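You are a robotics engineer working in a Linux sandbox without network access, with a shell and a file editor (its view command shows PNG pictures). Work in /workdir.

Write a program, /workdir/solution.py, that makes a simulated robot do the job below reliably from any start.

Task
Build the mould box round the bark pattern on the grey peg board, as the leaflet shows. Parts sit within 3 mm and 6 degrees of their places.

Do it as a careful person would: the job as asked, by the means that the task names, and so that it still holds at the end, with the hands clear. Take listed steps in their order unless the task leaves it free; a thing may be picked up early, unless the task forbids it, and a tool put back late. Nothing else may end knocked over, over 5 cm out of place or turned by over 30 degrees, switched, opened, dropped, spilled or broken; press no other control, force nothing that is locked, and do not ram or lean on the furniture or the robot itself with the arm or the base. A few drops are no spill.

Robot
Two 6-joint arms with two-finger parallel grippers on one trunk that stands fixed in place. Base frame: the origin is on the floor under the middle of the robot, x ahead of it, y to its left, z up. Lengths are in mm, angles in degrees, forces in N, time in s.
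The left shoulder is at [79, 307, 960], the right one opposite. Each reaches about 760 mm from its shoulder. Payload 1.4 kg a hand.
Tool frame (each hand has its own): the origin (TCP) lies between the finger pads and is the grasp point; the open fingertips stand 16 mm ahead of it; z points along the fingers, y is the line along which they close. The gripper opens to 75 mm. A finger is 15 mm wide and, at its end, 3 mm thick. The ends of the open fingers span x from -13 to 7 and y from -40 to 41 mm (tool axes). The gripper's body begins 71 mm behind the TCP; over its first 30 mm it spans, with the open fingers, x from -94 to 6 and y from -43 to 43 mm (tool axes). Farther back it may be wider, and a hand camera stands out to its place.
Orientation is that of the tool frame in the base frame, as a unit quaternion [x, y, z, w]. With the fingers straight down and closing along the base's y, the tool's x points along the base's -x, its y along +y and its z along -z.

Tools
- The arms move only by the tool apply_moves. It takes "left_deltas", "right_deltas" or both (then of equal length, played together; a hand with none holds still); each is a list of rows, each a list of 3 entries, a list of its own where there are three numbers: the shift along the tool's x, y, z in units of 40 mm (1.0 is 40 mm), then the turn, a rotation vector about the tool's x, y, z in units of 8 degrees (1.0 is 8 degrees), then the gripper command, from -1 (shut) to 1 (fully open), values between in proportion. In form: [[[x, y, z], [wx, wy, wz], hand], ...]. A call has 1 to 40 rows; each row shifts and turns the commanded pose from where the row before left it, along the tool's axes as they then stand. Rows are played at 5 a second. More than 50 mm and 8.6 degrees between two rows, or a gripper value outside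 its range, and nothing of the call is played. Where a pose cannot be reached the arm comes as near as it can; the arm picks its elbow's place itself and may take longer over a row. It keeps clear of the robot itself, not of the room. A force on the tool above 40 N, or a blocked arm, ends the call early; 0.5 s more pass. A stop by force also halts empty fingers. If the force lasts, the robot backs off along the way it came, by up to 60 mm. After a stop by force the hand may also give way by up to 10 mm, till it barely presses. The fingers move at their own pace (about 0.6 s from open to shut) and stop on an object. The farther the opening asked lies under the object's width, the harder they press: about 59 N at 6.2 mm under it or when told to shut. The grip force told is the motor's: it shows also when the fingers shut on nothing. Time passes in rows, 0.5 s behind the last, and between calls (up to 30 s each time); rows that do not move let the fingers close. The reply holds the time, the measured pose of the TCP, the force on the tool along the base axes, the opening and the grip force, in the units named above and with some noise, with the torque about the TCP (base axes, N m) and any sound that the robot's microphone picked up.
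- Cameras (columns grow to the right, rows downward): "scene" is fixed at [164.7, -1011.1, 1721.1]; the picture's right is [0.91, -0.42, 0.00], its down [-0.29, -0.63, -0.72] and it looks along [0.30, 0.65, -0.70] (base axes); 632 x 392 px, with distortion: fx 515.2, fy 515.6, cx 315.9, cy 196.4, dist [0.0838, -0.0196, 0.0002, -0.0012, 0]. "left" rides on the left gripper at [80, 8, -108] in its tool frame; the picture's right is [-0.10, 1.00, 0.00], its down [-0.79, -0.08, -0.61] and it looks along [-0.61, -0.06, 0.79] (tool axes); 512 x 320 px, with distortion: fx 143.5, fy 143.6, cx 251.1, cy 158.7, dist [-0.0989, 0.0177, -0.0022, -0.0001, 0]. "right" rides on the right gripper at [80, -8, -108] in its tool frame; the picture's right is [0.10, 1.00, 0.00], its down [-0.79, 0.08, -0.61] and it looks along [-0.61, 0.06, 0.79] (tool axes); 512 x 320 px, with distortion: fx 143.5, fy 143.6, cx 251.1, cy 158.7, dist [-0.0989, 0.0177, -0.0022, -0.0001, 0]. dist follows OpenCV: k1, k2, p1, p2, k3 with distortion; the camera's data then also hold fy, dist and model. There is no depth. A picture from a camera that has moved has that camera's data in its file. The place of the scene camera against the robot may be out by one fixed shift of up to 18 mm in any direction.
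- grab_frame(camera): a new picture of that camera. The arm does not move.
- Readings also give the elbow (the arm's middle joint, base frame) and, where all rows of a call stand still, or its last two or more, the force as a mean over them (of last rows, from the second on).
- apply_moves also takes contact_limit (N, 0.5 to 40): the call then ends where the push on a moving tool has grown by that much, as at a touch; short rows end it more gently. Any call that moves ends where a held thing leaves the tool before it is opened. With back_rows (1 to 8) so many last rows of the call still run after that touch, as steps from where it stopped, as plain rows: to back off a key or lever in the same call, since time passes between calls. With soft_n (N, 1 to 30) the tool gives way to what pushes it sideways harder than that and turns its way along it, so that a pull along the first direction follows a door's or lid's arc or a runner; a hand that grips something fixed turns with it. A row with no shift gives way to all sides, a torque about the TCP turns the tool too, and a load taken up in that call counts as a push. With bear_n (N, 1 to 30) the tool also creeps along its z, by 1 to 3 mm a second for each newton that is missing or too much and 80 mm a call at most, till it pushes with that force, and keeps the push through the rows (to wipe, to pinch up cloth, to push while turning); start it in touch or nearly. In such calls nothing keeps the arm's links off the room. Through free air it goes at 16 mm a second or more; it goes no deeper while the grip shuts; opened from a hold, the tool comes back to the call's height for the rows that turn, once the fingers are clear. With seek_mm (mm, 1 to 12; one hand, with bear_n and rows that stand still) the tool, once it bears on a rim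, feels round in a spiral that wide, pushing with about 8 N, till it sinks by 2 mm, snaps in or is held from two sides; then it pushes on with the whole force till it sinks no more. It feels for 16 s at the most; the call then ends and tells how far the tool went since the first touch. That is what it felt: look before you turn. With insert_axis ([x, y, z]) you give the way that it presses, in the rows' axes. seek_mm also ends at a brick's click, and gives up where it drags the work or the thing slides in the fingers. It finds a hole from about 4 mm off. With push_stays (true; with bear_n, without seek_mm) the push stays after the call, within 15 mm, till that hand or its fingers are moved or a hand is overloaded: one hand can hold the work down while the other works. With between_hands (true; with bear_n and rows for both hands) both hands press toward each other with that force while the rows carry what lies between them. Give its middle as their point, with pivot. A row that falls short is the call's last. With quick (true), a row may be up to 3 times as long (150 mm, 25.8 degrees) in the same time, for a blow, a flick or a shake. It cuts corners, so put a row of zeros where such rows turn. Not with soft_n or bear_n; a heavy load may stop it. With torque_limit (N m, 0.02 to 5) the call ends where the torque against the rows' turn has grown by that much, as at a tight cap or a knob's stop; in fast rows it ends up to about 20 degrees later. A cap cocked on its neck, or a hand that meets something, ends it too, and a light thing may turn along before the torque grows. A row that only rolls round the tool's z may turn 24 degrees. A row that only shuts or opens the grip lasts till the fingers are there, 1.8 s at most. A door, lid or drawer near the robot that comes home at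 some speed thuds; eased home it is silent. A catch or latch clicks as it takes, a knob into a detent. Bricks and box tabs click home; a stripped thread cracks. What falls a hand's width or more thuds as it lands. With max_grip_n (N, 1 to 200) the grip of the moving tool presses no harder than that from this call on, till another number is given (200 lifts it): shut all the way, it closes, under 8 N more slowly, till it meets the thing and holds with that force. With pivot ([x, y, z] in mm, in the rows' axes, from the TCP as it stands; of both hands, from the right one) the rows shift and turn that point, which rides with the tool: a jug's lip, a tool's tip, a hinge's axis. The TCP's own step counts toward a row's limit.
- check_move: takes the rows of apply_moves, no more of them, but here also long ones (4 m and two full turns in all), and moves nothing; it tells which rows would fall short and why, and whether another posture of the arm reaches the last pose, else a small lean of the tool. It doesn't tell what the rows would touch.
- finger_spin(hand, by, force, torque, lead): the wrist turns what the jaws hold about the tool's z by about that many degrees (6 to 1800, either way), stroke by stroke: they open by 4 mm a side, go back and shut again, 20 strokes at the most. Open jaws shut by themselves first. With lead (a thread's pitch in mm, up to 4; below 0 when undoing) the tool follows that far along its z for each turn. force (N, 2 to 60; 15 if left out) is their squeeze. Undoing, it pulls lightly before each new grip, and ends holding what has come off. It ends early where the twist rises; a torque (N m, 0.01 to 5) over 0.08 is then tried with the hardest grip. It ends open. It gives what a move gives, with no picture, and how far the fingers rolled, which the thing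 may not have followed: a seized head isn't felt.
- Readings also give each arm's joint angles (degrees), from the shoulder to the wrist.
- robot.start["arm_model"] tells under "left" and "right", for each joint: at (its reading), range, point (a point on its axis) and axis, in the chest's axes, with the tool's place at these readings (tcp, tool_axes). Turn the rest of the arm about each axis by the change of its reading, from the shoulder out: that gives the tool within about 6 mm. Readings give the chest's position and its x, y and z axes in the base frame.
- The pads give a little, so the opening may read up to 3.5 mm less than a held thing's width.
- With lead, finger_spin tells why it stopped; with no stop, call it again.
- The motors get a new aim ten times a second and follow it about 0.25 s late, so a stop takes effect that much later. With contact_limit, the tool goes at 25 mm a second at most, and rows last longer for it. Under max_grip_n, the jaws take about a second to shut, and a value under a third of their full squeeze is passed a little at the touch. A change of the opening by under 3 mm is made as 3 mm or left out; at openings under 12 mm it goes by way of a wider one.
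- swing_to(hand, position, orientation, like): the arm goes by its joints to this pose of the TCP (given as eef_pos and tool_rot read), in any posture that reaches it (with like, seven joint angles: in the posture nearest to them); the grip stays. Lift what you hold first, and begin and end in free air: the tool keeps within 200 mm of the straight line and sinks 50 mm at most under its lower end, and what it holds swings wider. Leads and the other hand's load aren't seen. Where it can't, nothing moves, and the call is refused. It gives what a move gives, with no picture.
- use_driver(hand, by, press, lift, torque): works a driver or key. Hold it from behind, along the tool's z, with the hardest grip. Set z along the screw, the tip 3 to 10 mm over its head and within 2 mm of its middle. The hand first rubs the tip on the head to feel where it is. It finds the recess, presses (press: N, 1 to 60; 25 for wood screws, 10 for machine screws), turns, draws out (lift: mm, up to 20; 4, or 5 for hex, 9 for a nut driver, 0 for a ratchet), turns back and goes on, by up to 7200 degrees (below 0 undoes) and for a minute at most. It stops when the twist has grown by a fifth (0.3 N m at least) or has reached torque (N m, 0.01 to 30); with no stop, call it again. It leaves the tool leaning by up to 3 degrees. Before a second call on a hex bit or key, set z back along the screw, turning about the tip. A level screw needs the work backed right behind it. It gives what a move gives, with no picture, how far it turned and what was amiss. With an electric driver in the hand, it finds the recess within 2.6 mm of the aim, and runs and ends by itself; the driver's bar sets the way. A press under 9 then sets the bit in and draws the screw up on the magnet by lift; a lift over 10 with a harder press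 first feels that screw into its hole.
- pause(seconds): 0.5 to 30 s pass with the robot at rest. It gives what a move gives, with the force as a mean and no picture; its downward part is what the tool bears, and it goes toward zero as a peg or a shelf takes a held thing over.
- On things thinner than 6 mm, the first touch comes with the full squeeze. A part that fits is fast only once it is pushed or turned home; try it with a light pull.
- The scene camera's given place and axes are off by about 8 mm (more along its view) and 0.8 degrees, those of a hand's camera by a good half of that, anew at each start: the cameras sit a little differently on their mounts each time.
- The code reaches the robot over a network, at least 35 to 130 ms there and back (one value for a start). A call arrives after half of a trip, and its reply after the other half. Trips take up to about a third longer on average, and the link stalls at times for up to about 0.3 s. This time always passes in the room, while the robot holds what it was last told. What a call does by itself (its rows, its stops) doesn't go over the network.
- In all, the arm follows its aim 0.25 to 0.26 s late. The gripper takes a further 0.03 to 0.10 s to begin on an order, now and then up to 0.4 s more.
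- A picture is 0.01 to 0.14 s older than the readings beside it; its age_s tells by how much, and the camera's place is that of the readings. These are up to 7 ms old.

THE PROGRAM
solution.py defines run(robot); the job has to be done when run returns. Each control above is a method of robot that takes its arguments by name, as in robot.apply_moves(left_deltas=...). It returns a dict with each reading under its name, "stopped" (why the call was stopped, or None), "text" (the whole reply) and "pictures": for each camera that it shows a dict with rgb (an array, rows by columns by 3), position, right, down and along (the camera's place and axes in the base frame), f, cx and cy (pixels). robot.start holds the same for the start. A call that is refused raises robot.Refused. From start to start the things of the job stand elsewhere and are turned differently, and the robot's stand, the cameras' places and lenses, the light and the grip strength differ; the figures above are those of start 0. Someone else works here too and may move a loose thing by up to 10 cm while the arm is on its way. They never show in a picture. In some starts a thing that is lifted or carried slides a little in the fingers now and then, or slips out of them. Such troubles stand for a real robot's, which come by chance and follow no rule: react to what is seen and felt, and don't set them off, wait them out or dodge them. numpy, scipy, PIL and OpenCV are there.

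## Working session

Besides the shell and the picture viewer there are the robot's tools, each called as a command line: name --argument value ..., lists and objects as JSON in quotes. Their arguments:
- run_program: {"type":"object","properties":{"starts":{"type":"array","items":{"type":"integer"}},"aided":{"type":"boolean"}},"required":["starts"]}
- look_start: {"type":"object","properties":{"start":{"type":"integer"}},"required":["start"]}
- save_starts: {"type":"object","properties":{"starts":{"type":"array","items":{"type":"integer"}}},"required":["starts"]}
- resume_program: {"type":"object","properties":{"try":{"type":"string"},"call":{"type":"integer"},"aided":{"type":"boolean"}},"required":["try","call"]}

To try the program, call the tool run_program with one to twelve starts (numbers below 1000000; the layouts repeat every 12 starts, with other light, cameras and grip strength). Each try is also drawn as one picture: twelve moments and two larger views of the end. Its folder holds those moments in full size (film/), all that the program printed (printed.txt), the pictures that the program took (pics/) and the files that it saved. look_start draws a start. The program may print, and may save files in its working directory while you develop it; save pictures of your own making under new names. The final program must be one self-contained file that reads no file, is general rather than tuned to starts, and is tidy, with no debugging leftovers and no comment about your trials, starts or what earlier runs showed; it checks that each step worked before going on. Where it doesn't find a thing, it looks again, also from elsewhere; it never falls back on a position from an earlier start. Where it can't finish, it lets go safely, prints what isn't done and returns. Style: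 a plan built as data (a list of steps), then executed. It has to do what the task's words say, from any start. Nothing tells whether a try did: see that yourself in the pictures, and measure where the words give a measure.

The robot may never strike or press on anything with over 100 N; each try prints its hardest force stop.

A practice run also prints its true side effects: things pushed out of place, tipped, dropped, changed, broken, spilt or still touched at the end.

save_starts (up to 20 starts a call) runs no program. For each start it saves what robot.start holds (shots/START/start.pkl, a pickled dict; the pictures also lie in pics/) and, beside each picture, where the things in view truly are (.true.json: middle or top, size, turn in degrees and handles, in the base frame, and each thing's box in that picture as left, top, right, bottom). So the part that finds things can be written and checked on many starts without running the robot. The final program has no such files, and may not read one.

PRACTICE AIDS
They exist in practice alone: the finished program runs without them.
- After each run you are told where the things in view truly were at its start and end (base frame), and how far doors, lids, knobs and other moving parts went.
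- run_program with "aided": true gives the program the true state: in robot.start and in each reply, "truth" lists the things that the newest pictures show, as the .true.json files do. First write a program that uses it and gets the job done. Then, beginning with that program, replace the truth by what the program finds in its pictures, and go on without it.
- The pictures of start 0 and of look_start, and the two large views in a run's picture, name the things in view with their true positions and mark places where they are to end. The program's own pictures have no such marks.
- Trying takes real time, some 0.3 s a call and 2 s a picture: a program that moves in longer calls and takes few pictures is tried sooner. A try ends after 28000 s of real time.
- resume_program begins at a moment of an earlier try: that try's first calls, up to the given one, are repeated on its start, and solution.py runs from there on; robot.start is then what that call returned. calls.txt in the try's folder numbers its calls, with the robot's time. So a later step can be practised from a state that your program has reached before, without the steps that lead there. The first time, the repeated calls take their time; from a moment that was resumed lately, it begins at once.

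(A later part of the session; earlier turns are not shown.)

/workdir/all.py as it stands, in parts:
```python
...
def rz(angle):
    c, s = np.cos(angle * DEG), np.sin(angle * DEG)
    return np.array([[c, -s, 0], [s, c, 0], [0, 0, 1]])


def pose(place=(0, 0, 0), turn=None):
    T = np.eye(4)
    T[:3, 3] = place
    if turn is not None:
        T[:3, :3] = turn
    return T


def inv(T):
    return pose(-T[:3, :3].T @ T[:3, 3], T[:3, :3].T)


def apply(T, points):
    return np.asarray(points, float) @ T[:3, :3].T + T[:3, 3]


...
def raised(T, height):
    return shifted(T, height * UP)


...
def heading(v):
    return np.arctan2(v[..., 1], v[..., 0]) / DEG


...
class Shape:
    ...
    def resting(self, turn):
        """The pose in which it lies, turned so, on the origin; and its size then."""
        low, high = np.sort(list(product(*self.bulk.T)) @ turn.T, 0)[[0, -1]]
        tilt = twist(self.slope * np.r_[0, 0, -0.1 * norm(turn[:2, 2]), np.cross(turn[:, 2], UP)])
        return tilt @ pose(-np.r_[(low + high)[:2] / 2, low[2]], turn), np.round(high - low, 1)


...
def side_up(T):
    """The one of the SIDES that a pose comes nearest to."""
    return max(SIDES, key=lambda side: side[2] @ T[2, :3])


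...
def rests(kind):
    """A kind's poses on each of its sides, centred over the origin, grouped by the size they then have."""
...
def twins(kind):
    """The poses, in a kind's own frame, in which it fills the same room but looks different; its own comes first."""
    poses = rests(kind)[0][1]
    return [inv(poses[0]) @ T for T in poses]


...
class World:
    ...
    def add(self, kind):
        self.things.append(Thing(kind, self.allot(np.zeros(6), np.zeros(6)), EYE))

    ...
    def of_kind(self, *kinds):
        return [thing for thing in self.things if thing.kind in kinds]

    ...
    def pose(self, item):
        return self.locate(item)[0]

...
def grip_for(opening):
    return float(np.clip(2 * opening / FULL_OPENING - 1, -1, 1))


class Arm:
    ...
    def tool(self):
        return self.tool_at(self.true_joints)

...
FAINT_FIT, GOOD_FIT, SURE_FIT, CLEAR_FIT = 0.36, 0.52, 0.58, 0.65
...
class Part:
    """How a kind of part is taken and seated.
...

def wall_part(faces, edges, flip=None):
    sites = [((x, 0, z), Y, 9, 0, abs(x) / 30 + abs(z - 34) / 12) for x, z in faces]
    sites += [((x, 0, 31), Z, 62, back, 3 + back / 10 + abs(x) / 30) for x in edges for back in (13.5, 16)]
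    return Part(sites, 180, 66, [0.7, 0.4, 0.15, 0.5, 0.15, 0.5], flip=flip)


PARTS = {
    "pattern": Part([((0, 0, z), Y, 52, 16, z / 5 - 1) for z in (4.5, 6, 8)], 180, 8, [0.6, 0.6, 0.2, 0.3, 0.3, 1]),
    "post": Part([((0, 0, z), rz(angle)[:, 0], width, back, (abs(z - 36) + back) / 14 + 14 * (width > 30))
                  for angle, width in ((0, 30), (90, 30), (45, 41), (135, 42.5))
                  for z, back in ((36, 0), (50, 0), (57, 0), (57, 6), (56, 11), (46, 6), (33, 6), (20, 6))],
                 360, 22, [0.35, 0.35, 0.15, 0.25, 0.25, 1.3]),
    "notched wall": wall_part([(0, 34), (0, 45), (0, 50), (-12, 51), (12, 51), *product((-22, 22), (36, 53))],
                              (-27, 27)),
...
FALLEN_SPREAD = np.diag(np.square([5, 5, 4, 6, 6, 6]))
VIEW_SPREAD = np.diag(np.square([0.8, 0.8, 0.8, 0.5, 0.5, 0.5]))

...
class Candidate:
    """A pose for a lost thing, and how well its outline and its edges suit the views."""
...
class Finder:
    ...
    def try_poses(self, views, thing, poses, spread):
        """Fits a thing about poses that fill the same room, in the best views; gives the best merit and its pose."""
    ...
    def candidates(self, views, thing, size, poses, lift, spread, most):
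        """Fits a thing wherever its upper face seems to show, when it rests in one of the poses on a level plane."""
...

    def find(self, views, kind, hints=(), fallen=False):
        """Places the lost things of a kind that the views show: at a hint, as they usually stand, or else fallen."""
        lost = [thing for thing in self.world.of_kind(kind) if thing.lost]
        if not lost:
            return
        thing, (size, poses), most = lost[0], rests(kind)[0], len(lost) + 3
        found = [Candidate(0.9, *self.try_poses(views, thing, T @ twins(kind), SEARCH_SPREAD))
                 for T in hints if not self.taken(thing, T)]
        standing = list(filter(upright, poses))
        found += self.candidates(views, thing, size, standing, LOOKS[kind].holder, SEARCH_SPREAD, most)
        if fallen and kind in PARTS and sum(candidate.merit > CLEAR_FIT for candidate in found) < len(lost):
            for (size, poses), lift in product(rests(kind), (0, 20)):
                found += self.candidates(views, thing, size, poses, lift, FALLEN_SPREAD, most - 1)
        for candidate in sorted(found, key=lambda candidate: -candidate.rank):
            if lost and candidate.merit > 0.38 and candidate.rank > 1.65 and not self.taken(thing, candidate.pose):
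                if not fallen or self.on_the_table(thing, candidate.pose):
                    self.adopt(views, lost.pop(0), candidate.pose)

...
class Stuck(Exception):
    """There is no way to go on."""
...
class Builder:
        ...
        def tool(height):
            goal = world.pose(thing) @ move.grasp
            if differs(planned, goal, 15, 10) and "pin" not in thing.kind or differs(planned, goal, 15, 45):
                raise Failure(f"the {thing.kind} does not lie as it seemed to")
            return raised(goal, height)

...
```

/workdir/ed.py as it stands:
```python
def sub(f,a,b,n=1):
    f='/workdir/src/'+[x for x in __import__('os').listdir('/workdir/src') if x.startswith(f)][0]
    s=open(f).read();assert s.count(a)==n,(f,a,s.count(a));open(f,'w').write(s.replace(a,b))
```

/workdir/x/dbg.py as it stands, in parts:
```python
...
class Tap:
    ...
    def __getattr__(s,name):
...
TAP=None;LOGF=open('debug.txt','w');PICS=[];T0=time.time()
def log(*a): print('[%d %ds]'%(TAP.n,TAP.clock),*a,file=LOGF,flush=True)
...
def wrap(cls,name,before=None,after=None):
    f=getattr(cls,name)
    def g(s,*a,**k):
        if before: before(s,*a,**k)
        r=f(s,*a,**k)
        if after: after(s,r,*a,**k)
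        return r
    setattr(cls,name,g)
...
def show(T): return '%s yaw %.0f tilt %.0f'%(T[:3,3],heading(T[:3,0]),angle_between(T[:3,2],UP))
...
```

```bash
cd /workdir && for d in runs/02[5-9]_* runs/030_*; do [ $d = runs/024_start64 ] && continue; n=$(grep -c . $d/printed.txt); if [ $n -gt 1 ]; then echo "== $d: $(grep -v '^\[' $d/printed.txt | grep -i 'setback\|stopping\|not done\|built' | cut -c1-90 | uniq -c | head -8 | tr '\n' '|' | tr -s ' ')"; fi; done | cut -c1-520
```

```text
== runs/025_start66:  1 Setback: no hand can take the pattern as it seems to lie.| 1 Setback: the board is not where it was.| 1 Setback: the right arm stopped in row 7 (right hand): the held thing left the tool; the co| 1 Setback: the post does not lie as it seemed to.| 1 Setback: the right arm stopped in row 5 (right hand): the held thing left the tool; the co| 4 Setback: the bridge has slid in the fingers.| 1 Setback: no hand can take the sprue pin as it seems to lie.| 1 Stopping: no hand has a way to go on.|
== runs/026_start72:  1 Setback: the right arm stopped: (practice drop) the held thing left the tool.| 1 Setback: no hand can take the post as it seems to lie.| 1 Setback: the post is not where it was.| 1 Stopping: no hand has a way to go on.| 1 Not done: set the four posts on their pegs; slide the notched walls into the grooves; slid|
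== runs/026_start73:  1 Setback: the right arm stopped: (practice drop) the held thing left the tool.| 1 Setback: no hand can take the post as it seems to lie.| 1 Setback: the bridge has slid in the fingers.| 1 Setback: the right arm stopped: (practice drop) the held thing left the tool.| 1 Stopping: (practice) all drops recovered.| 1 Not done: put the sprue pin in the red hole; put the vent pin in the yellow hole; check th|
== runs/026_start74:  1 Setback: the right arm stopped: (practice drop) the held thing left the tool.| 1 Setback: the post has slid in the fingers.| 2 Setback: the right arm cannot reach that far.| 1 Setback: the right arm stopped: (practice drop) the held thing left the tool.| 1 Setback: no hand can take the vent pin as it seems to lie.| 1 Stopping: no hand has a way to go on.| 1 Not done: put the vent pin in the yellow hole; check the box from three sides.|
== runs/026_start75:  1 Setback: the right arm stopped: (practice drop) the held thing left the tool.| 1 Setback: the left arm stopped: (practice drop) the held thing left the tool.| 1 Stopping: (practice) all drops recovered.| 1 Not done: put the sprue pin in the red hole; put the vent pin in the yellow hole; check th|
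== runs/026_start76:  1 Setback: the right arm stopped: (practice drop) the held thing left the tool.| 6 Setback: the long wall has slid in the fingers.| 1 Setback: the right arm stopped in row 5 (right hand): the held thing left the tool; the co| 2 Setback: the long wall is not where it was.| 1 Not done: slide the long walls into the grooves; lay the bridge in the notches; put the sp|
== runs/026_start77:  1 Setback: the pattern does not lie as it seemed to.| 1 Setback: the post has slid in the fingers.| 1 Setback: the left arm stopped: (practice drop) the held thing left the tool.| 1 Setback: the right arm stopped: (practice drop) the held thing left the tool.| 1 Stopping: (practice) all drops recovered.| 1 Not done: put the sprue pin in the red hole; put the vent pin in the yellow hole; check th|
== runs/026_start78:  1 Setback: the left arm stopped: (practice drop) the held thing left the tool.| 1 Setback: the pattern is not where it was.| 1 Setback: the notched wall has slid in the fingers.| 1 Setback: the right arm stopped: (practice drop) the held thing left the tool.| 1 Stopping: (practice) all drops recovered.| 1 Not done: lay the bridge in the notches; put the sprue pin in the red hole; put the vent p|
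== runs/026_start79:  1 Setback: the right arm stopped: (practice drop) the held thing left the tool.| 1 Setback: the right arm stopped in row 4 (right hand): the held thing left the tool; the co| 1 Setback: the right arm stopped: (practice drop) the held thing left the tool.| 1 Stopping: (practice) all drops recovered.| 1 Not done: put the sprue pin in the red hole; put the vent pin in the yellow hole; check th|
== runs/026_start80:  2 Setback: the right arm stopped: (practice drop) the held thing left the tool.| 1 Stopping: (practice) all drops recovered.| 1 Not done: put the sprue pin in the red hole; put the vent pin in the yellow hole; check th|
== runs/026_start81:  2 Setback: the right arm stopped: (practice drop) the held thing left the tool.| 1 Stopping: (practice) all drops recovered.| 1 Not done: put the sprue pin in the red hole; put the vent pin in the yellow hole; check th|
== runs/026_start82:  1 Setback: the right arm stopped: (practice drop) the held thing left the tool.| 1 Setback: the right arm stopped in row 4 (right hand): the held thing left the tool; the co| 1 Setback: the notched wall has slid in the fingers.| 1 Setback: the right arm stopped: (practice drop) the held thing left the tool.| 1 Stopping: (practice) all drops recovered.| 1 Not done: put the sprue pin in the red hole; put the vent pin in the yellow hole; check th|
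== runs/026_start83:  1 Setback: the right arm stopped: (practice drop) the held thing left the tool.| 1 Setback: the right arm stopped in row 4 (right hand): the held thing left the tool; the co| 1 Setback: the right arm stopped: (practice drop) the held thing left the tool.| 1 Stopping: (practice) all drops recovered.| 1 Not done: put the sprue pin in the red hole; put the vent pin in the yellow hole; check th|
== runs/027_start84:  1 Setback: the right arm stopped in row 8 (right hand): the held thing left the tool; the co| 1 Setback: no hand can take the notched wall as it seems to lie.| 1 Stopping: no hand has a way to go on.| 1 Not done: slide the notched walls into the grooves; slide the long walls into the grooves;|
== runs/027_start85:  1 Setback: no hand can take the notched wall as it seems to lie.| 3 Setback: the long wall is not where it was.| 1 Setback: the long wall has slid in the fingers.| 1 The mould box is built.|
== runs/027_start86:  1 Setback: no hand can take the notched wall as it seems to lie.| 1 Stopping: no hand has a way to go on.| 1 Not done: slide the notched walls into the grooves; slide the long walls into the grooves;|
== runs/027_start87:  1 Setback: no hand can take the notched wall as it seems to lie.| 1 Setback: no hand can take the long wall as it seems to lie.| 1 The mould box is built.|
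== runs/027_start88:  1 Setback: the right arm stopped in row 2 (right hand): the force on the tool passed its lim| 1 Setback: the left arm is held back.| 1 Setback: no hand can take the notched wall as it seems to lie.| 1 Stopping: no hand has a way to go on.| 1 Not done: slide the notched walls into the grooves; slide the long walls into the grooves;|
== runs/027_start89:  1 Setback: no hand can take the notched wall as it seems to lie.| 1 Setback: no hand can take the long wall as it seems to lie.| 1 The mould box is built.|
== runs/027_start90:  1 Setback: no hand can take the notched wall as it seems to lie.| 1 Stopping: no hand has a way to go on.| 1 Not done: slide the notched walls into the grooves; slide the long walls into the grooves;|
== runs/027_start91:  1 Setback: no hand can take the notched wall as it seems to lie.| 1 The mould box is built.|
== runs/027_start92:  1 Setback: the post has slid in the fingers.| 1 Setback: no hand can take the notched wall as it seems to lie.| 1 Stopping: no hand has a way to go on.| 1 Not done: slide the notched walls into the grooves; slide the long walls into the grooves;|
== runs/027_start94:  1 Setback: the pattern is not where it was.| 1 Setback: the right arm stopped in row 4 (right hand): the held thing left the tool; the co| 1 The mould box is built.|
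== runs/027_start95:  1 Setback: no hand can take the notched wall as it seems to lie.| 1 Stopping: no hand has a way to go on.| 1 Not done: slide the notched walls into the grooves; slide the long walls into the grooves;|
== runs/028_start100:  1 Setback: the long wall has slid in the fingers.| 1 The mould box is built.|
== runs/028_start102:  4 Setback: the post has slid in the fingers.| 1 The mould box is built.|
== runs/028_start96:  1 Setback: the pattern is not where it was.| 1 Setback: the right arm stopped in row 6 (right hand): the held thing left the tool; the co| 1 Setback: the post is not where it was.| 1 Setback: the post has slid in the fingers.| 1 Setback: the post does not lie as it seemed to.| 1 Setback: the long wall has slid in the fingers.| 1 The mould box is built.|
== runs/028_start98:  1 Setback: the pattern has slid in the fingers.| 1 Setback: the right arm stopped in row 6 (right hand): the held thing left the tool; the co| 3 Setback: the post does not lie as it seemed to.| 1 Setback: the long wall has slid in the fingers.| 2 Setback: the bridge has slid in the fingers.| 1 Setback: the post does not lie as it seemed to.| 1 Setback: the post has slid in the fingers.| 2 Setback: the left arm is held back.|
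== runs/028_start99:  1 Setback: the right arm stopped in row 5 (right hand): the held thing left the tool; the co| 1 Setback: the notched wall has slid in the fingers.| 1 The mould box is built.|
== runs/029_start108:  1 Setback: the post has slid in the fingers.| 1 Setback: the right arm is held back.| 1 Setback: the post is not where it was.| 1 Setback: the left arm is held back.| 2 Setback: the long wall has slid in the fingers.| 1 The mould box is built.|
== runs/029_start110:  1 Setback: the right arm stopped in row 14 (right hand): the arm was blocked; the commanded | 1 Setback: the post has slid in the fingers.| 1 The mould box is built.|
== runs/029_start112:  1 Setback: the bridge is not where it was.| 1 The mould box is built.|
== runs/029_start114:  1 Setback: the notched wall has slid in the fingers.| 1 The mould box is built.|
== runs/029_start115:  1 Setback: the long wall has slid in the fingers.| 1 The mould box is built.|
== runs/029_start116:  1 Setback: the long wall has slid in the fingers.| 1 The mould box is built.|
== runs/030_start121:  1 Setback: the right arm stopped in row 4 (right hand): the held thing left the tool; the co| 1 Setback: the long wall has slid in the fingers.| 1 The mould box is built.|
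== runs/030_start122:  1 Setback: the pattern has slid in the fingers.| 1 Setback: the right arm stopped in row 5 (right hand): the held thing left the tool; the co| 1 Setback: no hand can take the post as it seems to lie.| 1 Setback: the post is not where it was.| 1 Stopping: no hand has a way to go on.| 1 Not done: set the four posts on their pegs; slide the notched walls into the grooves; slid|
== runs/030_start127:  1 Setback: the post is not where it was.| 1 Setback: the long wall has slid in the fingers.| 1 The mould box is built.|
== runs/030_start131:  1 Setback: the left arm stopped in row 5 (left hand): the held thing left the tool; the comm| 1 Setback: the pattern has slid in the fingers.| 1 Setback: the post has slid in the fingers.| 1 Setback: the left arm stopped in row 5 (left hand): the held thing left the tool; the comm| 1 The mould box is built.|
```

```bash
cd /workdir && sed -n 95,227p src/c_vision.py; cat sv.py | head -40; cat rl.py | head -40
```

```text
def edge_points(sight, shape, T):
    """Points about 2 px apart on the edges that the view shows of a shape at T (camera frame)."""
    view, eye = sight.view, inv(T)[:3, 3]
    toward = unit(eye - (shape.start + shape.end) / 2)
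    front, also = (toward * shape.face).sum(1) > 0, (toward * shape.other).sum(1) > 0
    edges = np.nonzero(np.choose(shape.kind, [front | also, front & also, front ^ also, front]))[0]
    span = shape.end[edges] - shape.start[edges]
    middle = apply(T, shape.start[edges] + span / 2)
    pixels = np.clip(norm(view.project(middle + 0.01 * span @ T[:3, :3].T) - view.project(middle)) * 100, 0.01, 300)
    margin = np.where((shape.kind[edges] == DRAWN) | (norm(span) < 5), 0, 1.0)
    counts = np.rint(np.maximum(pixels - 2 * margin, 0) / 2 + 0.2).astype(int)
    owner = np.repeat(np.arange(len(edges)), counts)
    rank = np.arange(len(owner)) - np.repeat(np.cumsum(counts) - counts, counts)
    part = (margin[owner] + (rank + 0.5) / counts[owner] * (pixels - 2 * margin)[owner]) / pixels[owner]
    places = shape.start[edges][owner] + part[:, None] * span[owner]
    uv, seen = view.shows(apply(T, places), sight.mask)
    seen &= ~hidden(eye, places, shape.boxes, -0.3)
    for place, boxes in sight.blockers:
        relative = inv(place) @ T
        seen &= ~hidden(apply(relative, eye), apply(relative, places), boxes, 0.2)
    edge, places, uv = edges[owner][seen], places[seen], uv[seen]
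    along = unit(view.project(apply(T, places + 0.1 * unit(span[owner][seen]))) - uv)
    return EdgePoints(edge, places, uv, np.c_[along[:, 1], -along[:, 0]], shape.trust[edge])


def pixel_jacobian(view, T, places):
    """How the pixels of places move with a twist of the shape in its own frame."""
    uv = view.project(apply(T, places))
    return np.stack([(view.project(apply(T @ twist(e * 1e-3), places)) - uv) * 1e3 for e in np.eye(6)], -1)


def edge_scores(view, points, shifts, scale):
    """How well the points lie on edges of the picture, for each set of pixel shifts."""
    uv = (points.uv + shifts).astype(np.float32)
    xx, xy, yy = np.moveaxis(cv2.remap(view.edge_map(scale), uv[..., 0], uv[..., 1], cv2.INTER_LINEAR), -1, 0)
    nx, ny = points.normal.T
    across = np.maximum(xx * nx * nx + 2 * xy * nx * ny + yy * ny * ny, 0)
    strength = np.sqrt(across)
    return (strength / (strength + 0.12) * (across / (xx + yy + 1e-5)) ** 2) @ points.trust / points.trust.sum()


def search_pose(sights, shape, poses, spread, rng):
    """The move of a shape within a spread (a covariance) that suits all views, and how wide the search began."""
    root, total, move, widest = np.linalg.cholesky(spread + 1e-9 * np.eye(6)), np.zeros(6), EYE, 0.0
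    for width in (1.5, 0.7, 0.35, 0.17, 0.08):
        draws = np.r_[np.zeros((1, 6)), rng.normal(size=(1200, 6)) * width]
        scores, count, coarsest = 0, 0, 0
        for sight, T in zip(sights, poses):
            points = edge_points(sight, shape, T @ move)
            if len(points) >= 8:
                J = pixel_jacobian(sight.view, T @ move, points.place) @ root
                blurred = width * np.median(norm(np.einsum("ni,nij->nj", points.normal, J)))
                scale = 0.7 if blurred < 3 else 1.4 if blurred < 7 else 2.8
                shifts = (draws @ J.reshape(-1, 6).T).reshape(len(draws), -1, 2)
                scores += edge_scores(sight.view, points, shifts, scale) * np.sqrt(len(points))
                count, coarsest = count + np.sqrt(len(points)), max(coarsest, blurred)
        widest = max(widest, coarsest)
        if coarsest < 0.5:
            break
        best = draws[np.argmax(scores / count - 0.002 * norm(total + draws) ** 2)]
        move, total = move @ twist(root @ best), total + best
    return move, widest


def edge_offsets(view, points, reach):
    """For each point, the offsets along its normal of the three strongest colour edges."""
    steps = np.arange(-reach - 1, reach + 1.01, 0.5)
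    line = points.uv[:, None] + steps[None, :, None] * points.normal[:, None]
    along = points.normal[:, None, ::-1] * [1, -1]
    profile = sum(sample(view.colour, line + k * along) for k in (-0.8, 0, 0.8)) / 3
    slope = norm(profile[:, 2:] - profile[:, :-2])
    inner = slope[:, 1:-1]
    peaks = np.where((inner >= slope[:, :-2]) & (inner > slope[:, 2:]), inner, 0)
    order, rows = np.argsort(-peaks, 1)[:, :3], np.arange(len(points))[:, None]
    a, b, c = slope[rows, order], slope[rows, order + 1], slope[rows, order + 2]
    offsets = steps[order + 2] + 0.5 * np.clip(0.5 * (a - c) / np.minimum(a - 2 * b + c, -1e-9), -1, 1)
    strength = peaks[rows, order]
    return offsets, np.where(strength > np.maximum(0.4 * strength[:, :1], 0.02), strength, 0)


@dataclass
class Fit:
    """A shape's pose in a camera's frame, with the edges' evidence as a quadratic about it."""
    pose: np.ndarray
    information: np.ndarray
    gradient: np.ndarray
    support: float
    points: EdgePoints
    weights: np.ndarray

    @property
    def merit(self):
        """The share of the edges that the picture bears out, less for only a few."""
        return self.support * len(self.points) / (len(self.points) + 6)


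def fit_pose(sight, shape, expected, spread):
    """Fits a shape to the view's edges near its expected pose; None if too little shows."""
    rng, best = np.random.default_rng(0), None
    for attempt in range(6):
        move, width = search_pose([sight], shape, [expected], spread, rng)
        fit = refine_pose(sight, shape, expected @ move, expected, spread)
        if fit and (best is None or fit.merit > best.merit):
            best = fit
        if width < 4 + 3 * attempt or best and best.merit > 0.68:
            break
    return best


def refine_pose(sight, shape, T, expected, spread):
    view, prior = sight.view, np.linalg.inv(2 * spread + 1e-8 * np.eye(6))
    for reach in (2.5, 1.5, 1.5):
        points = edge_points(sight, shape, T)
        if len(points) < 8:
            return None
        offsets, strength = edge_offsets(view, points, reach)
        J = np.einsum("ni,nij->nj", points.normal, pixel_jacobian(view, T, points.place))
        variance = 0.3 ** 2 + 0.25 ** 2 * np.bincount(points.edge)[points.edge] / 2
        away, step, rows = untwist(inv(expected) @ T), np.zeros(6), np.arange(len(points))
        for limit in (reach, 0.8 * reach, 1.1):
            misses = np.where(strength > 0, (J @ step)[:, None] - offsets, 9)
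            nearest = abs(misses).argmin(1)
            errors, found = misses[rows, nearest], strength[rows, nearest]
            weights = np.maximum(1 - (errors / limit) ** 2, 0) ** 2 * found ** 2 / (found ** 2 + 0.05 ** 2)
            scaled = J * (weights * points.trust / variance)[:, None]
            change = -np.linalg.solve(scaled.T @ J + prior, scaled.T @ errors + prior @ (away + step))
            step, errors = step + change, errors + J @ change
        T = T @ twist(step)
    return Fit(T, scaled.T @ J, scaled.T @ errors, weights @ points.trust / points.trust.sum(), points, weights)


"""replays the first survey of runs: sv.py RUN.."""
from show import *
class Done(Exception): pass
def replay(run):
    P=load(run)[:14];it=iter(P);cur={}
    class R:
        def pause(s,seconds): return None
        def grab_frame(s,camera): return {'pictures':{camera:cur['e']['pic']}}
    def ainit(s,robot,world,hand): s.world,s.hand,s.load,s.setbacks,s.joints,s.command,s.opening=world,hand,None,[],inverse(hand,PARK[hand])[0],inverse(hand,PARK[hand])[0],75.
    Arm.__init__=ainit;Arm.read=lambda s,r:None
    b=Builder(R())
    def travel(arm,goal):
        e=next(it,None)
        if e is None: raise Done
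        cur['e']=e
        for a in b.arms: a.joints=a.command=inverse(a.hand,PARK[a.hand])[0]
        arm.joints,arm.command,arm.opening=e['joints'],e['joints']+e['lag'],e['opening']
    b.traffic.travel=travel;t0=time.time()
    try: b.find()
    except Done: pass
    w=b.world;T=truths(P);out=[];worst=0
    for t in w.things:
        c=[x for x in T if KIND[x['name']]==t.kind]
        if t.lost: out.append('LOST '+t.kind);continue
        if not c: continue
        p=w.pose(t);x=min(c,key=lambda x:norm(np.array(x['centre'][:2])-p[:2,3]));d=norm(np.array(x['centre'][:2])-p[:2,3]);worst=max(worst,d)
        per=LOOKS[t.kind].turn;a=(heading(p[:3,0])-x['yaw']+per/2)%per-per/2
        if t.kind=='bridge': a=(a+90)%180-90
        if d>10 or abs(a)>5 and per>20 or not upright(p): out.append('%s d%.0f a%.0f up%d'%(t.kind,d,a,upright(p)))
    print(run,'worst %.0f'%worst,out,'%.0fs'%(time.time()-t0),flush=True)
for r in sys.argv[1:]: replay(r)
"""planning on random layouts: rl.py first last | rl.py r N.. (real layouts)"""
from plan_test import *
def random_world(seed):
    rng=np.random.default_rng(seed);w=World();U=rng.uniform;ty=U(-22,8)
    def add(k,T): w.add(k);w.put(w.things[-1],T,[1]*6)
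    def place(k,f,reach=720):
        for _ in range(3000):
            x,y,yaw=f();T=pose([x,y,740],rz(yaw));sh=SHAPES[k]
            P=apply(T,sh.skin)*[1,1,0]+[0,0,748]
            if min(norm((T[:3,3]-shoulder(h))[:2]) for h in SIDE)>reach or P[:,0].min()<250: continue
            if all(distance(P,w.pose(b),b.shape.bulk[None]+[[0,0,-30],[0,0,0]]).min()>19 and distance(apply(w.pose(b),b.shape.skin)*[1,1,0]+[0,0,748],T,sh.bulk[None]).min()>19 for b in w.things): add(k,T);return T
        raise Failure()
    def rack():
        a=U(-22,3);r=U(495,535);return 60+r*np.cos(a*DEG),300+r*np.sin(a*DEG),90+ty+U(-15,10)
    R=place('rack',rack)
    place('board',lambda:(U(350,630),U(-180,40),ty+90*rng.integers(2)+U(-15,25)))
    for k,x in zip(['notched wall','long wall']*2,(-75,-25,25,75)): add(k,R@pose([x,0,6],rz(90)))
    K=place('pin block',lambda:(U(380,545),U(-450,-120),-90+U(-30,20)));add('vent pin',K@pose([30,0,5]))
    place('pattern',lambda:(U(340,545),U(-100,350),U(0,180)),490)
    place('bridge',lambda:(U(280,670),U(-480,0),90*rng.integers(2)+ty+U(-10,15)),650)
    for _ in range(4): place('post',lambda:(U(260,760),U(-530,0),U(0,360)))
    place('sprue pin',lambda:(U(320,700),U(-520,-20),0),660)
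    w.end=max(apply(w.pose(t),t.shape.corners)[:,1].max() for t in w.things)+max(8,U(-10,60))
    return w
class FakeEyes:
    def __init__(s,w,arms,x0): s.world,s.arms,s.x0=w,arms,x0
    def bare(s,P): return (P[:,0]>s.x0)&(P[:,1]<s.world.end)
    def table_end(s): return s.world.end
ENDS=[276,284,482,328,458,328,378,432,282,282,296,274]
def full(w,x0=300):
    arms=[PArm(w,h) for h in SIDE];B=w.of_kind('board')[0];out=[];pl=lambda:Planner(FakeEyes(w,arms,x0))
    pit=lambda tl:np.degrees(np.arctan2(-tl[2,0],-tl[2,2]))
    T=w.pose(B);b=pl().berth(B,T,[(k,[T@x for x in sts]) for k,(bs,sts) in SEATS.items() if bs=='board']);ok=True
    if differs(T,b,4,2):
        for _ in range(5):
            p=pl();P,bar=p.swept(B,b)
            if not bar: break
            m=p.clear_away(bar,P[::9])
            if m is NO_MOVE: out.append('CLEARFAIL');ok=False;break
            out.append('~%s/%.0f'%(m.thing.kind[:3],m.cost));w.put(m.thing,m.target,[1]*6)
```

```bash
cd /workdir && grep -n "!!\|PRINT\|PICK\|ADOPT\|truth\|ONWARD" runs/029_start110/debug.txt | sed -n 18,60p | cut -c1-200; cat reloc.py | head -60
```

```text
97:[185 260s] PICK post9 right [ 568.4 -117.1  740. ] yaw 34 tilt 0 pitch 25>25 tcp [ 0.  0. 36.] cost 2.0 -> [429.8  -2.7 761.9] yaw 11 tilt 0 seat
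112:[229 327s] PICK post11 right [ 435.9 -272.1  739.4] yaw 6 tilt 0 pitch 15>15 tcp [ 0.  0. 36.] cost 9.3 -> [ 360.  -100.   739.3] yaw 75 tilt 0 stage
123:[264 381s] PICK post11 left [ 358.  -101.5  739.5] yaw 75 tilt 1 pitch 20>20 tcp [ 0.  0. 36.] cost 1.7 -> [548.8 121.3 761.1] yaw -169 tilt 0 seat
137:[310 455s] PICK post12 right [ 689.5 -114.7  739.8] yaw -30 tilt 0 pitch 65>65 tcp [  0.  -10.   60.6] cost 13.2 -> [411.   95.1 761.2] yaw -79 tilt 0 seat
143:[332 492s]    !! stopped in row 14 (right hand): the arm was blocked; the commanded pose is now the measured one []
144:[332 492s] PRINT Setback: the right arm stopped in row 14 (right hand): the arm was blocked; the commanded pose is now the measured one.
145:[334 494s] ONWARD 4.745142284171928 [414.3  93.6 761.2] yaw -79 tilt 0 True
148:[342 502s] PRINT Setback: the post has slid in the fingers.
149:[343 505s] ONWARD 4.732150269194284 [412.1  94.4 761. ] yaw -79 tilt 0 True
158:[371 535s] PICK notchedW4 left [567.5 227.5 746.2] yaw -25 tilt 1 pitch 25>25 tcp [ 0.  0. 34.] cost 2.2 -> [420.7  45.6 760.5] yaw -79 tilt 0 seat
173:[417 594s] PICK notchedW3 left [608.6 319.  746.5] yaw -25 tilt 1 pitch 30>30 tcp [ 0.  0. 34.] cost 3.1 -> [557.8  72.4 760.9] yaw -79 tilt 0 seat
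188:[466 651s] PICK longW1 left [587.4 272.7 746.4] yaw -25 tilt 0 pitch 20>20 tcp [ 0.  0. 47.] cost 2.8 -> [479.6 108.5 761.3] yaw 11 tilt 0 seat
203:[518 713s] PICK longW2 left [628.7 364.4 747.2] yaw -25 tilt 1 pitch 30>30 tcp [ 0.  0. 47.] cost 3.5 -> [498.9   9.9 761.3] yaw 11 tilt 0 seat
218:[560 764s] PICK bridge8 right [ 356.9 -263.7  739.7] yaw 68 tilt 0 pitch 30>30 tcp [-5.   0.  19.7] cost 3.4 -> [489.4  59.2 809.5] yaw 11 tilt 0 seat
231:[600 818s] PICK sprue13 right [ 697.4 -215.   738.9] yaw 69 tilt 1 pitch 51>50 tcp [-1.6  5.9 69.1] cost 6.8 -> [468.   55.5 779.3] yaw 101 tilt 0 seat
246:[649 877s] PICK vent14 right [ 554.3 -253.1  743.8] yaw -2 tilt 1 pitch 41>40 tcp [-5.1  0.  70.1] cost 5.1 -> [514.1  64.  780.3] yaw 26 tilt 0 seat
272:[739 986s] PRINT The mould box is built.
from plan_test import *
for s in map(int,sys.argv[1:]):
    t0=time.time();w=tw(s);B=w.of_kind('board')[0];T=w.pose(B);arms=[PArm(w,h) for h in SIDE];p=Planner(w,arms,lambda P:P[:,0]>300)
    b=p.berth(B,[(k,[T@x for x in sts]) for k,(bs,sts) in SEATS.items() if bs=='board']);print(s,untwist(inv(T)@b),b[:2,3]-T[:2,3],'%.0fs'%(time.time()-t0))
    if norm(b-T).max()>1e-6:
        m=p.handle(B,b);print('   ',m.cost,m.arm.hand,(T@m.grasp)[:3,3]);w.put(B,b,[1]*6);print('   ',simulate(w),flush=True)
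```

```bash
cd /workdir && sed -n 137,157p runs/029_start110/debug.txt | cut -c1-220; sed -n 328,336p runs/029_start110/calls.txt; cat show.py | head -50
```

```text
[310 455s] PICK post12 right [ 689.5 -114.7  739.8] yaw -30 tilt 0 pitch 65>65 tcp [  0.  -10.   60.6] cost 13.2 -> [411.   95.1 761.2] yaw -79 tilt 0 seat
[319 474s]   pic 68 r board0:0.84 post12:0.71   
[322 477s]   pic 69 r board0:0.72 post12:0.63   
[326 482s]   settled [-0.1  0.3 -0.2] rot [-0.1  0.2 -0.1] 
[327 483s]   hold 29.7 [ 0.6 -0.4  0.1  0.1 -0.2 -0.2]
[330 486s]   pic 70 r board0:0.73/s3 post12:0.73  inhand [ 0.3 -0.1  0.3  0.1 -0.5 -0.3] err [1.3 1.7 1.5] tilt 1/1
[332 492s]    !! stopped in row 14 (right hand): the arm was blocked; the commanded pose is now the measured one []
[332 492s] PRINT Setback: the right arm stopped in row 14 (right hand): the arm was blocked; the commanded pose is now the measured one.
[334 494s] ONWARD 4.745142284171928 [414.3  93.6 761.2] yaw -79 tilt 0 True
[339 501s]   watch (array([491.9, 238. , 871. ]), '228')
[342 502s]   pic 71 r board0:0.82,0.83 post12:0.58,0.63/s8  inhand [ 2.4 -0.1  4.3  0.2 -0.5 -0.1] err [-0.4  0.3  1.1] tilt 1/1
[342 502s] PRINT Setback: the post has slid in the fingers.
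[343 505s] ONWARD 4.732150269194284 [412.1  94.4 761. ] yaw -79 tilt 0 True
[350 514s]   watch (array([524.1, 203.9, 869. ]), '187')
[353 515s]   pic 73 r board0:0.85,0.86 post12:0.60,0.74  inhand [ 2.4 -0.   3.9  0.4 -0.7  0.2] err [-0.7 -0.1  1.8] tilt 1/1
[357 520s]   pic 75 r board0:0.65,0.85 post12:0.58,0.60  inhand [ 2.3  0.1  3.8  0.4 -0.6  0.2] err [-0.7 -0.6  1.4] tilt 1/1
[363 527s]   settled [-0.1 -0.5  0.1] rot [-0.  -0.3  0.2] 
[364 529s]   pressed [-0.4  0.5  0.1] lag [ 0.1  0.3 -0.7 -2.  -0.6 -0.1] F [-3.0, -4.9, 0.3] open 29.4
[365 530s]   pressed [ 0.8 -0.6  9.2] lag [-0.1  1.8  0.3 -3.1 -0.3  0.7] F [-4.1, -2.8, 6.9] open 29.4
[371 535s]   pic 77 r board0:0.84,0.87 post12:0.70,0.66   
[371 535s]   SEATED post12 [-0.1  0.3  0.8  0.3 -0.3  0.3]
328 485.4 s apply_moves
329 486.5 s pause
330 486.6 s grab_frame
331 489.0 s apply_moves
332 492.9 s apply_moves
333 493.7 s swing_to
334 494.9 s apply_moves
335 496.3 s apply_moves
336 497.1 s apply_moves
"""show.py RUN i[:kind[:n]] ... : pictures of a run with the logged fits"""
from dev import *
def load(run):
    d=sorted(glob.glob(f'/workdir/runs/{run}*'),key=len)[0]
    P=pickle.load(open(d+'/pics.pkl','rb'))
    for e in P:
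        if e['pic']['rgb'].ndim<3: e['pic']['rgb']=cv2.imdecode(e['pic']['rgb'],1)
    return P
def mkview(e):
    a=FakeArm(e['h']);a.joints,a.lag,a.opening,a.load=e['joints'],e['lag'],e['opening'],None
    return View(e['pic'],a)
def zoom(e,c,w,size=480,dots=True,gam=.8,model=False):
    k=size/w;M=np.array([[k,0,size/2-k*c[0]],[0,k,size/2-k*c[1]]]);im=cv2.warpAffine(e['pic']['rgb'][...,::-1].astype(np.float32),M,(size,size),flags=cv2.INTER_CUBIC)
    im=np.ascontiguousarray((255*np.clip(im/max(np.percentile(im,99.5),1),0,1)**gam).astype(np.uint8))
    if dots:
        for f in e.get('fits',[]):
            for u,ok in zip(f[4].astype(float),f[5]): cv2.circle(im,tuple(int(round(a)) for a in M@[*u,1]),1 if k>3 else 0,(0,255,0) if ok else (255,0,255),-1)
    return im
def full(e,k=1.25):
    im=cv2.resize(e['pic']['rgb'][...,::-1],None,fx=k,fy=k,interpolation=cv2.INTER_CUBIC).astype(np.float32)
    im=np.ascontiguousarray((255*np.clip(im/max(np.percentile(im,99.5),1),0,1)**.8).astype(np.uint8))
    for f in e.get('fits',[]):
        for u,ok in zip(f[4].astype(float),f[5]): cv2.circle(im,tuple(int(round(a)) for a in (u+.5)*k-.5),0,(0,255,0) if ok else (255,0,255),-1)
    return im
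if __name__=='__main__':
    P=load(sys.argv[1]);ims=[]
    for a in sys.argv[2:]:
        a=a.split(':');e=P[int(a[0])]
        if len(a)==1: ims.append(lab(full(e),a[0]));continue
        if a[1][0].isdigit():
            x,y,w=map(float,a[1].split(','));ims+=[lab(zoom(e,(x,y),w,420,d),a[0]) for d in ((0,1) if len(a)==2 else (int(a[2]),))];continue
        fs=[f for f in e['fits'] if f[0].startswith(a[1])];fs.sort(key=lambda f:-f[3]);f=fs[int(a[2]) if len(a)>2 else 0];uv=f[4].astype(float)
        ims+=[lab(zoom(e,(uv.min(0)+uv.max(0))/2,(uv.max(0)-uv.min(0)).max()+24,420,d),'%s %.2f'%(a[0],f[1])) for d in (0,1)]
    mont(ims,2 if max(i.shape[1] for i in ims)>500 else 4 if len(ims)>3 else len(ims))
```

```bash
cd /workdir && cat t87.py | head -50; cat dr.py | head -70; cat ed.py build.sh; grep -n "def upright" -A4 src/*.py
```

```text
from dr import *
for seed in map(int,sys.argv[1:]):
    L,w,t,seat,rng=case(seed);T=w.pose(t);arms=[PArm(w,h) for h in SIDE]
    p=Planner(FakeEyes(w,arms,280));takes=p.takes(t);leaves=p.leaves(t,seat);part=PARTS[t.kind]
    stages,room=zip(*(p.free_spots(t.shape,side,4) for side in part.sides));places=np.concatenate(stages)
    print(seed,t.kind,'stages',[len(s) for s in stages], 'T row z',T[2,:3].round(2),'stage',[s[0][2,:].round(2) for s in stages])
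    best={(l.arm,l.family):l for l in sorted(leaves,key=lambda l:-l.cost)}
    nexts=[replace(l,thing=t,grasp=part.grasps[l.family]) for l in best.values()]
    onward,after=p.easiest(nexts,stages);there,take=p.easiest(takes,stages)
    print(' finite onward',np.isfinite(onward).sum(),'there',np.isfinite(there).sum(),'both',np.isfinite(onward+there).sum())
    print(' closing of takes',{tuple(m.grasp[:3,1].round(2)) for m in takes},' of nexts',{tuple(m.grasp[:3,1].round(2)) for m in nexts})
    tot=onward+there
    for k in np.argsort(tot)[:4]:
        print('  ',tot[k].round(1),places[k][:3,3].round(),p.crowding(take[k],places[k],ROOM_TO_LEAVE),p.crowding(after[k],places[k],ROOM_TO_TAKE),after[k].grasp[:3,3].round(1),after[k].grasp[:3,2].round(2))
"""planning after drops: dr.py seed.."""
from rl import *
BERTHS={2:(506,64,15),4:(586,45,24),6:(537,-47,-57)}
KINDS=['post','post','post','sprue pin','vent pin','notched wall','long wall','bridge']
def case(seed):
    rng=np.random.default_rng(seed);L=seed%12;kind=KINDS[(seed//12+seed)%8];w=world_for('r%d'%L);B=w.of_kind('board')[0]
    if L in BERTHS: w.put(B,pose([*BERTHS[L][:2],740],rz(BERTHS[L][2])),[1]*6)
    for k,(bs,sts) in SEATS.items():
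        base=w.of_kind(bs)[0];things=list(rng.permutation(w.of_kind(k)));sts=[sts[i] for i in rng.permutation(len(sts))]
        n=len(things)-(k==kind)
        for t,s in list(zip(things,sts))[:n]: w.put(t,w.pose(base)@s,[1]*6,base);t.seat=t.local
        if k==kind: t=things[-1];seat=w.pose(base)@sts[-1];break
    sh=t.shape;start=w.pose(t)[:2,3]
    sides=[s for s in LOOKS[kind].sides if sh.resting(s)[1][2]<=1.3*sh.resting(s)[1][:2].min()]
    for i in range(5000):
        T=pose([*start+rng.normal(size=2)*(45+i/30),740],rz(rng.uniform(0,360)))@sh.resting(sides[rng.integers(len(sides))])[0]
        P=apply(T,sh.skin)
        if P[:,0].min()>250 and P[:,1].max()<w.end and all(distance(P,w.pose(o),o.shape.bulk[None]).min()>2 for o in w.things if o is not t): break
    if 'pin' in kind: T=T@pose(turn=rz(heading(T[2,:3])))
    w.put(t,T,[1]*6);return L,w,t,seat,rng
def solve(seed):
    L,w,t,seat,rng=case(seed);T=w.pose(t);c=apply(T,t.shape.middle);arms=[PArm(w,h) for h in SIDE];out=[];t0=time.time()
    pit=lambda tl:np.degrees(np.arctan2(-tl[2,0],-tl[2,2]));res='LOOP'
    for n in range(8):
        p=Planner(FakeEyes(w,arms,280));m=p.next_move([t],[seat]);pre=''
        if m is NO_MOVE: m=p.slide(t);pre='='
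        if m is NO_MOVE: m=p.make_way([t],[seat]);pre='~'
        if m is NO_MOVE: res='FAIL takes %d'%len(p.takes(t));break
        out.append('%s%s%.0f>%.0f/%.0f'%(pre,m.arm.hand[0],pit(w.pose(m.thing)@m.grasp),pit(m.target@m.grasp),m.cost))
        if m.seats: res='ok';break
        s=4 if pre=='=' else 1.2;c2=pose([*apply(m.target,m.thing.shape.middle)[:2],0])
        w.put(m.thing,c2@twist(rng.normal(size=6)*[s,s,0,0,0,s])@inv(c2)@m.target,[1]*6)
    h=min(SIDE,key=lambda h:norm(c-shoulder(h)));ax=T[:3,2 if 'wall' not in t.kind and t.kind!='bridge' else 0]
    print(seed,'L%d'%L,t.kind,'(%.0f,%.0f) r%.0f ax%.0f'%(*c[:2],norm((c-shoulder(h))[:2]),wrapped(heading(ax)-heading(c-shoulder(h)),180)),res,' '.join(out),'%.0fs'%(time.time()-t0),flush=True)
if __name__=='__main__':
    for s in sys.argv[1:]: solve(int(s))
def sub(f,a,b,n=1):
    f='/workdir/src/'+[x for x in __import__('os').listdir('/workdir/src') if x.startswith(f)][0]
    s=open(f).read();assert s.count(a)==n,(f,a,s.count(a));open(f,'w').write(s.replace(a,b))
#!/bin/bash
# usage: build.sh [extra files]
cd /workdir; cat src/*.py "$@" > solution.py; python3 -c "import ast;ast.parse(open('solution.py').read())"; wc -l solution.py
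src/a_geometry.py:106:def upright(T):
src/a_geometry.py-107-    return T[2, 2] > 0.8
src/a_geometry.py-108-
src/a_geometry.py-109-
src/a_geometry.py-110-def downward(yaw, pitch):
```

View /workdir/runs/030_start122/film.png

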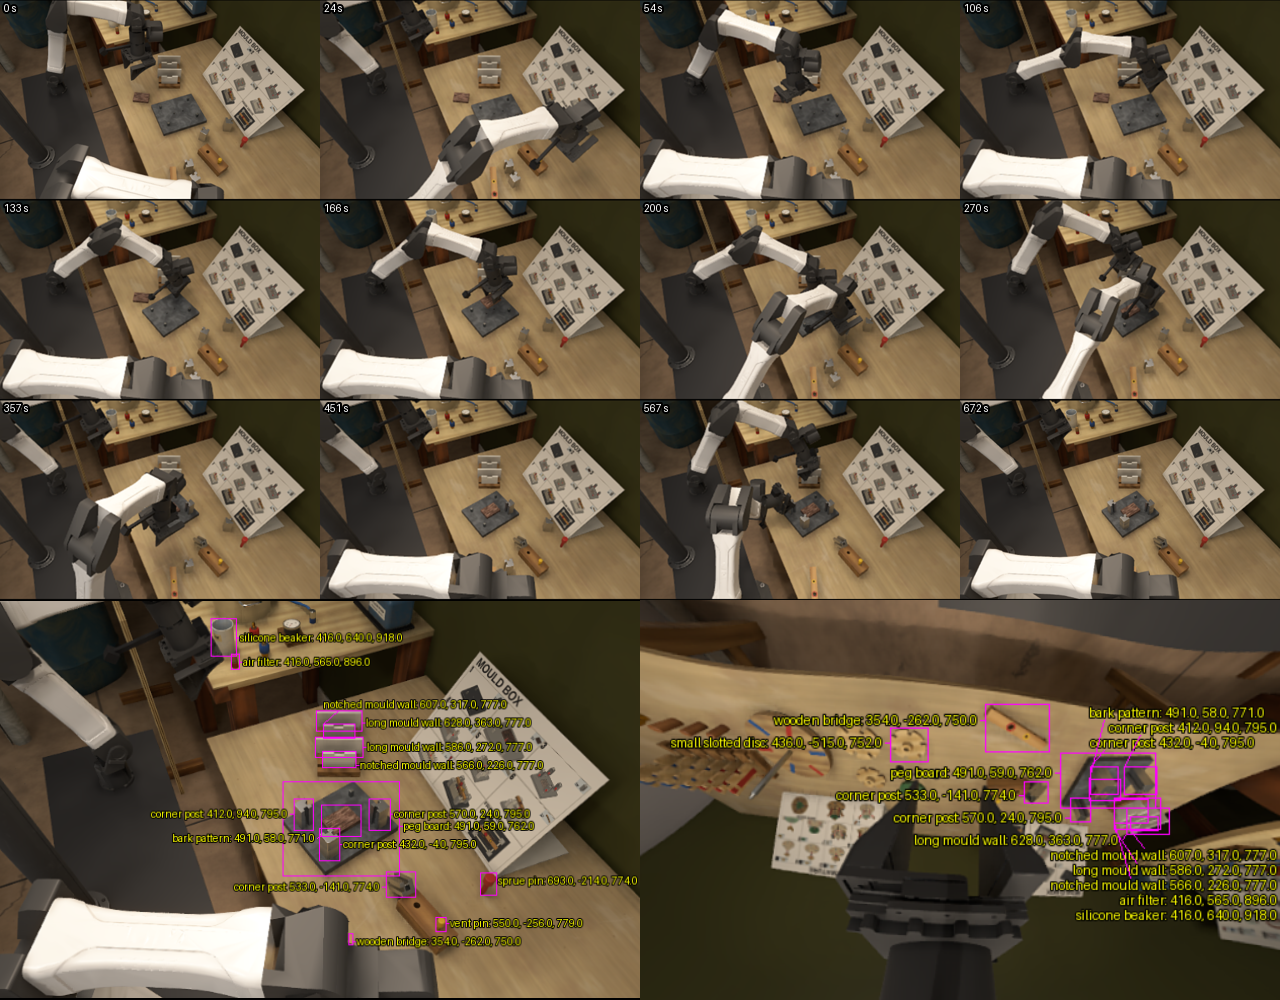

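```bash
cd /workdir && cp -r src src_bak11 && python3 - <<'E'
from ed import sub
sub('g','''    "post": Part([((0, 0, z), rz(angle)[:, 0], width, back, (abs(z - 36) + back) / 14 + 14 * (width > 30))
                  for angle, width in ((0, 30), (90, 30), (45, 41), (135, 42.5))
                  for z, back in ((36, 0), (50, 0), (57, 0), (57, 6), (56, 11), (46, 6), (33, 6), (20, 6))],
                 360, 22, [0.35, 0.35, 0.15, 0.25, 0.25, 1.3]),
''','''    "post": post_part(),
''')
sub('g','''def wall_part(faces''','''def post_part():
    """By two faces; if need be across its corners, or from end to end when it lies."""
    sites = [((0, 0, z), rz(angle)[:, 0], width, back, (abs(z - 36) + back) / 14 + 14 * (width > 30))
             for angle, width in ((0, 30), (90, 30), (45, 41), (135, 42.5))
             for z, back in ((36, 0), (50, 0), (57, 0), (57, 6), (56, 11), (46, 6), (33, 6), (20, 6))]
    sites += [((0, 0, 33), Z, 66, back, 14 + back / 10) for back in (6, 13)]
    return Part(sites, 360, 22, [0.35, 0.35, 0.15, 0.25, 0.25, 1.3])


def wall_part(faces''')
sub('h','''    def find(self, views, kind, hints=(), fallen=False):
        """Places the lost things of a kind that the views show: at a hint, as they usually stand, or else fallen."""''','''    def leaning(self, views, thing, level):
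        """Fits a thing that leans on something, about a candidate that has it level."""
        shape, found = thing.shape, []
        foot = level.pose @ inv(shape.resting(side_up(level.pose))[0])
        middle = pose(apply(level.pose, shape.middle), rz(heading(foot[:3, 0])))
        for axis, angle in product((rx, ry), (-48, -24, 24, 48)):
            T = middle @ pose(turn=axis(angle)) @ inv(middle) @ level.pose
            T = raised(T, self.world.table - apply(T, shape.skin)[:, 2].min())
            found.append(Candidate(level.score, *self.try_poses(views, thing, T @ twins(thing.kind), LEANING_SPREAD)))
        return found

    def find(self, views, kind, hints=(), fallen=False):
        """Places the lost things of a kind that the views show: at a hint, as they usually stand, or else fallen."""''')
sub('h','''        if fallen and kind in PARTS and sum(candidate.merit > CLEAR_FIT for candidate in found) < len(lost):
            for (size, poses), lift in product(rests(kind), (0, 20)):
                found += self.candidates(views, thing, size, poses, lift, FALLEN_SPREAD, most - 1)
''','''
        def unclear():
            return fallen and kind in PARTS and sum(candidate.merit > CLEAR_FIT for candidate in found) < len(lost)

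        for (size, poses), lift in product(rests(kind), (0, 20)) if unclear() else ():
            found += self.candidates(views, thing, size, poses, lift, FALLEN_SPREAD, most - 1)
        for level in sorted(found, key=lambda candidate: -candidate.rank)[:3]:
            found += self.leaning(views, thing, level) if unclear() else []
''')
sub('h','''VIEW_SPREAD =''','''LEANING_SPREAD = np.diag(np.square([7, 7, 3, 8, 8, 10]))
VIEW_SPREAD =''')
E
cat >> x/dbg.py <<'E'
wrap(Finder,'leaning',after=lambda s,r,views,thing,level:log('   cands leaning',thing.kind,'about %.2f'%level.merit,show(level.pose),'=>',' | '.join('%.2f %s'%(c.merit,show(c.pose)) for c in sorted(r,key=lambda c:-c.rank)[:2])))
E
cat > x/inj2.py <<'E'


# ======== development only: lets every post fall once in practice, to try the recovery
INJ=dict(rng=None,armed=None,dropped=set())
def _picked(s,r,m):
    if INJ['rng'] is None: INJ['rng']=np.random.default_rng(int(np.asarray(TAP.start['pictures']['scene']['rgb']).sum())%99991)
    if m.thing.kind=='post' and m.thing not in INJ['dropped']: INJ['armed']=(m.arm,m.width,int(INJ['rng'].integers(3,8)));INJ['dropped'].add(m.thing)
wrap(Builder,'pick',after=_picked)
def _moves(s,**k):
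    f=Tap.__getattr__(s,'apply_moves')
    if INJ['armed'] and (key:=INJ['armed'][0].hand+'_deltas') in k:
        arm,width,n=INJ['armed'];INJ['armed']=None;z=[0,0,0]
        o=dict(f(**{key:k[key][:n]+[[z,z,grip_for(width+7)]]*2+[[z,z,-1]]*2}));o['stopped']='stopped: (practice drop) the held thing left the tool'
        log('   !! injected drop',arm.tool[:3,3]);return o
    return f(**k)
Tap.apply_moves=_moves
def _done(s,r,t,seat,play):
    if all(t.seat is not None for t in s.of_kind('post')): raise Stuck('(practice) all drops recovered')
wrap(World,'fasten',after=_done)
E
./build.sh x/dbg.py x/inj2.py; export OMP_NUM_THREADS=1 OPENBLAS_NUM_THREADS=1; (python3 dr.py 0 1 2 8 9 10 > /tmp/a.txt &  python3 dr.py 13 14 15 16 21 22 > /tmp/b.txt; wait); cat /tmp/a.txt /tmp/b.txt
```

```text
2585 solution.py
0 L0 post (457,-550) r469 ax9 ok r15>15/20 r-40>50/13 30s
1 L1 post (669,-279) r609 ax26 ok r35>35/27 l-30>60/17 r15>15/2 36s
2 L2 post (328,-134) r315 ax-39 ok r-25>65/10 17s
8 L8 post (537,-389) r485 ax-29 ok r15>15/25 l-30>60/17 r20>20/2 36s
9 L9 post (446,-506) r437 ax88 ok r10>10/18 r-30>60/10 20s
10 L10 post (293,-262) r236 ax24 ok =r10>10/12 r10>10/32 l-35>55/18 r20>20/2 35s
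13 L1 long wall (431,61) r441 ax-28 ok r-25>65/30 r-35>55/11 10s
14 L2 bridge (410,-261) r352 ax71 ok r-25>65/26 l-25>65/9 8s
15 L3 post (539,-385) r486 ax-27 ok r15>15/17 l-30>60/10 17s
16 L4 post (567,-249) r510 ax2 ok r15>15/34 r-30>60/27 l60>60/12 36s
21 L9 long wall (662,206) r609 ax-15 ok l30>-60/36 r-35>55/11 16s
22 L10 bridge (322,-429) r292 ax-86 FAIL takes 0  6s
```

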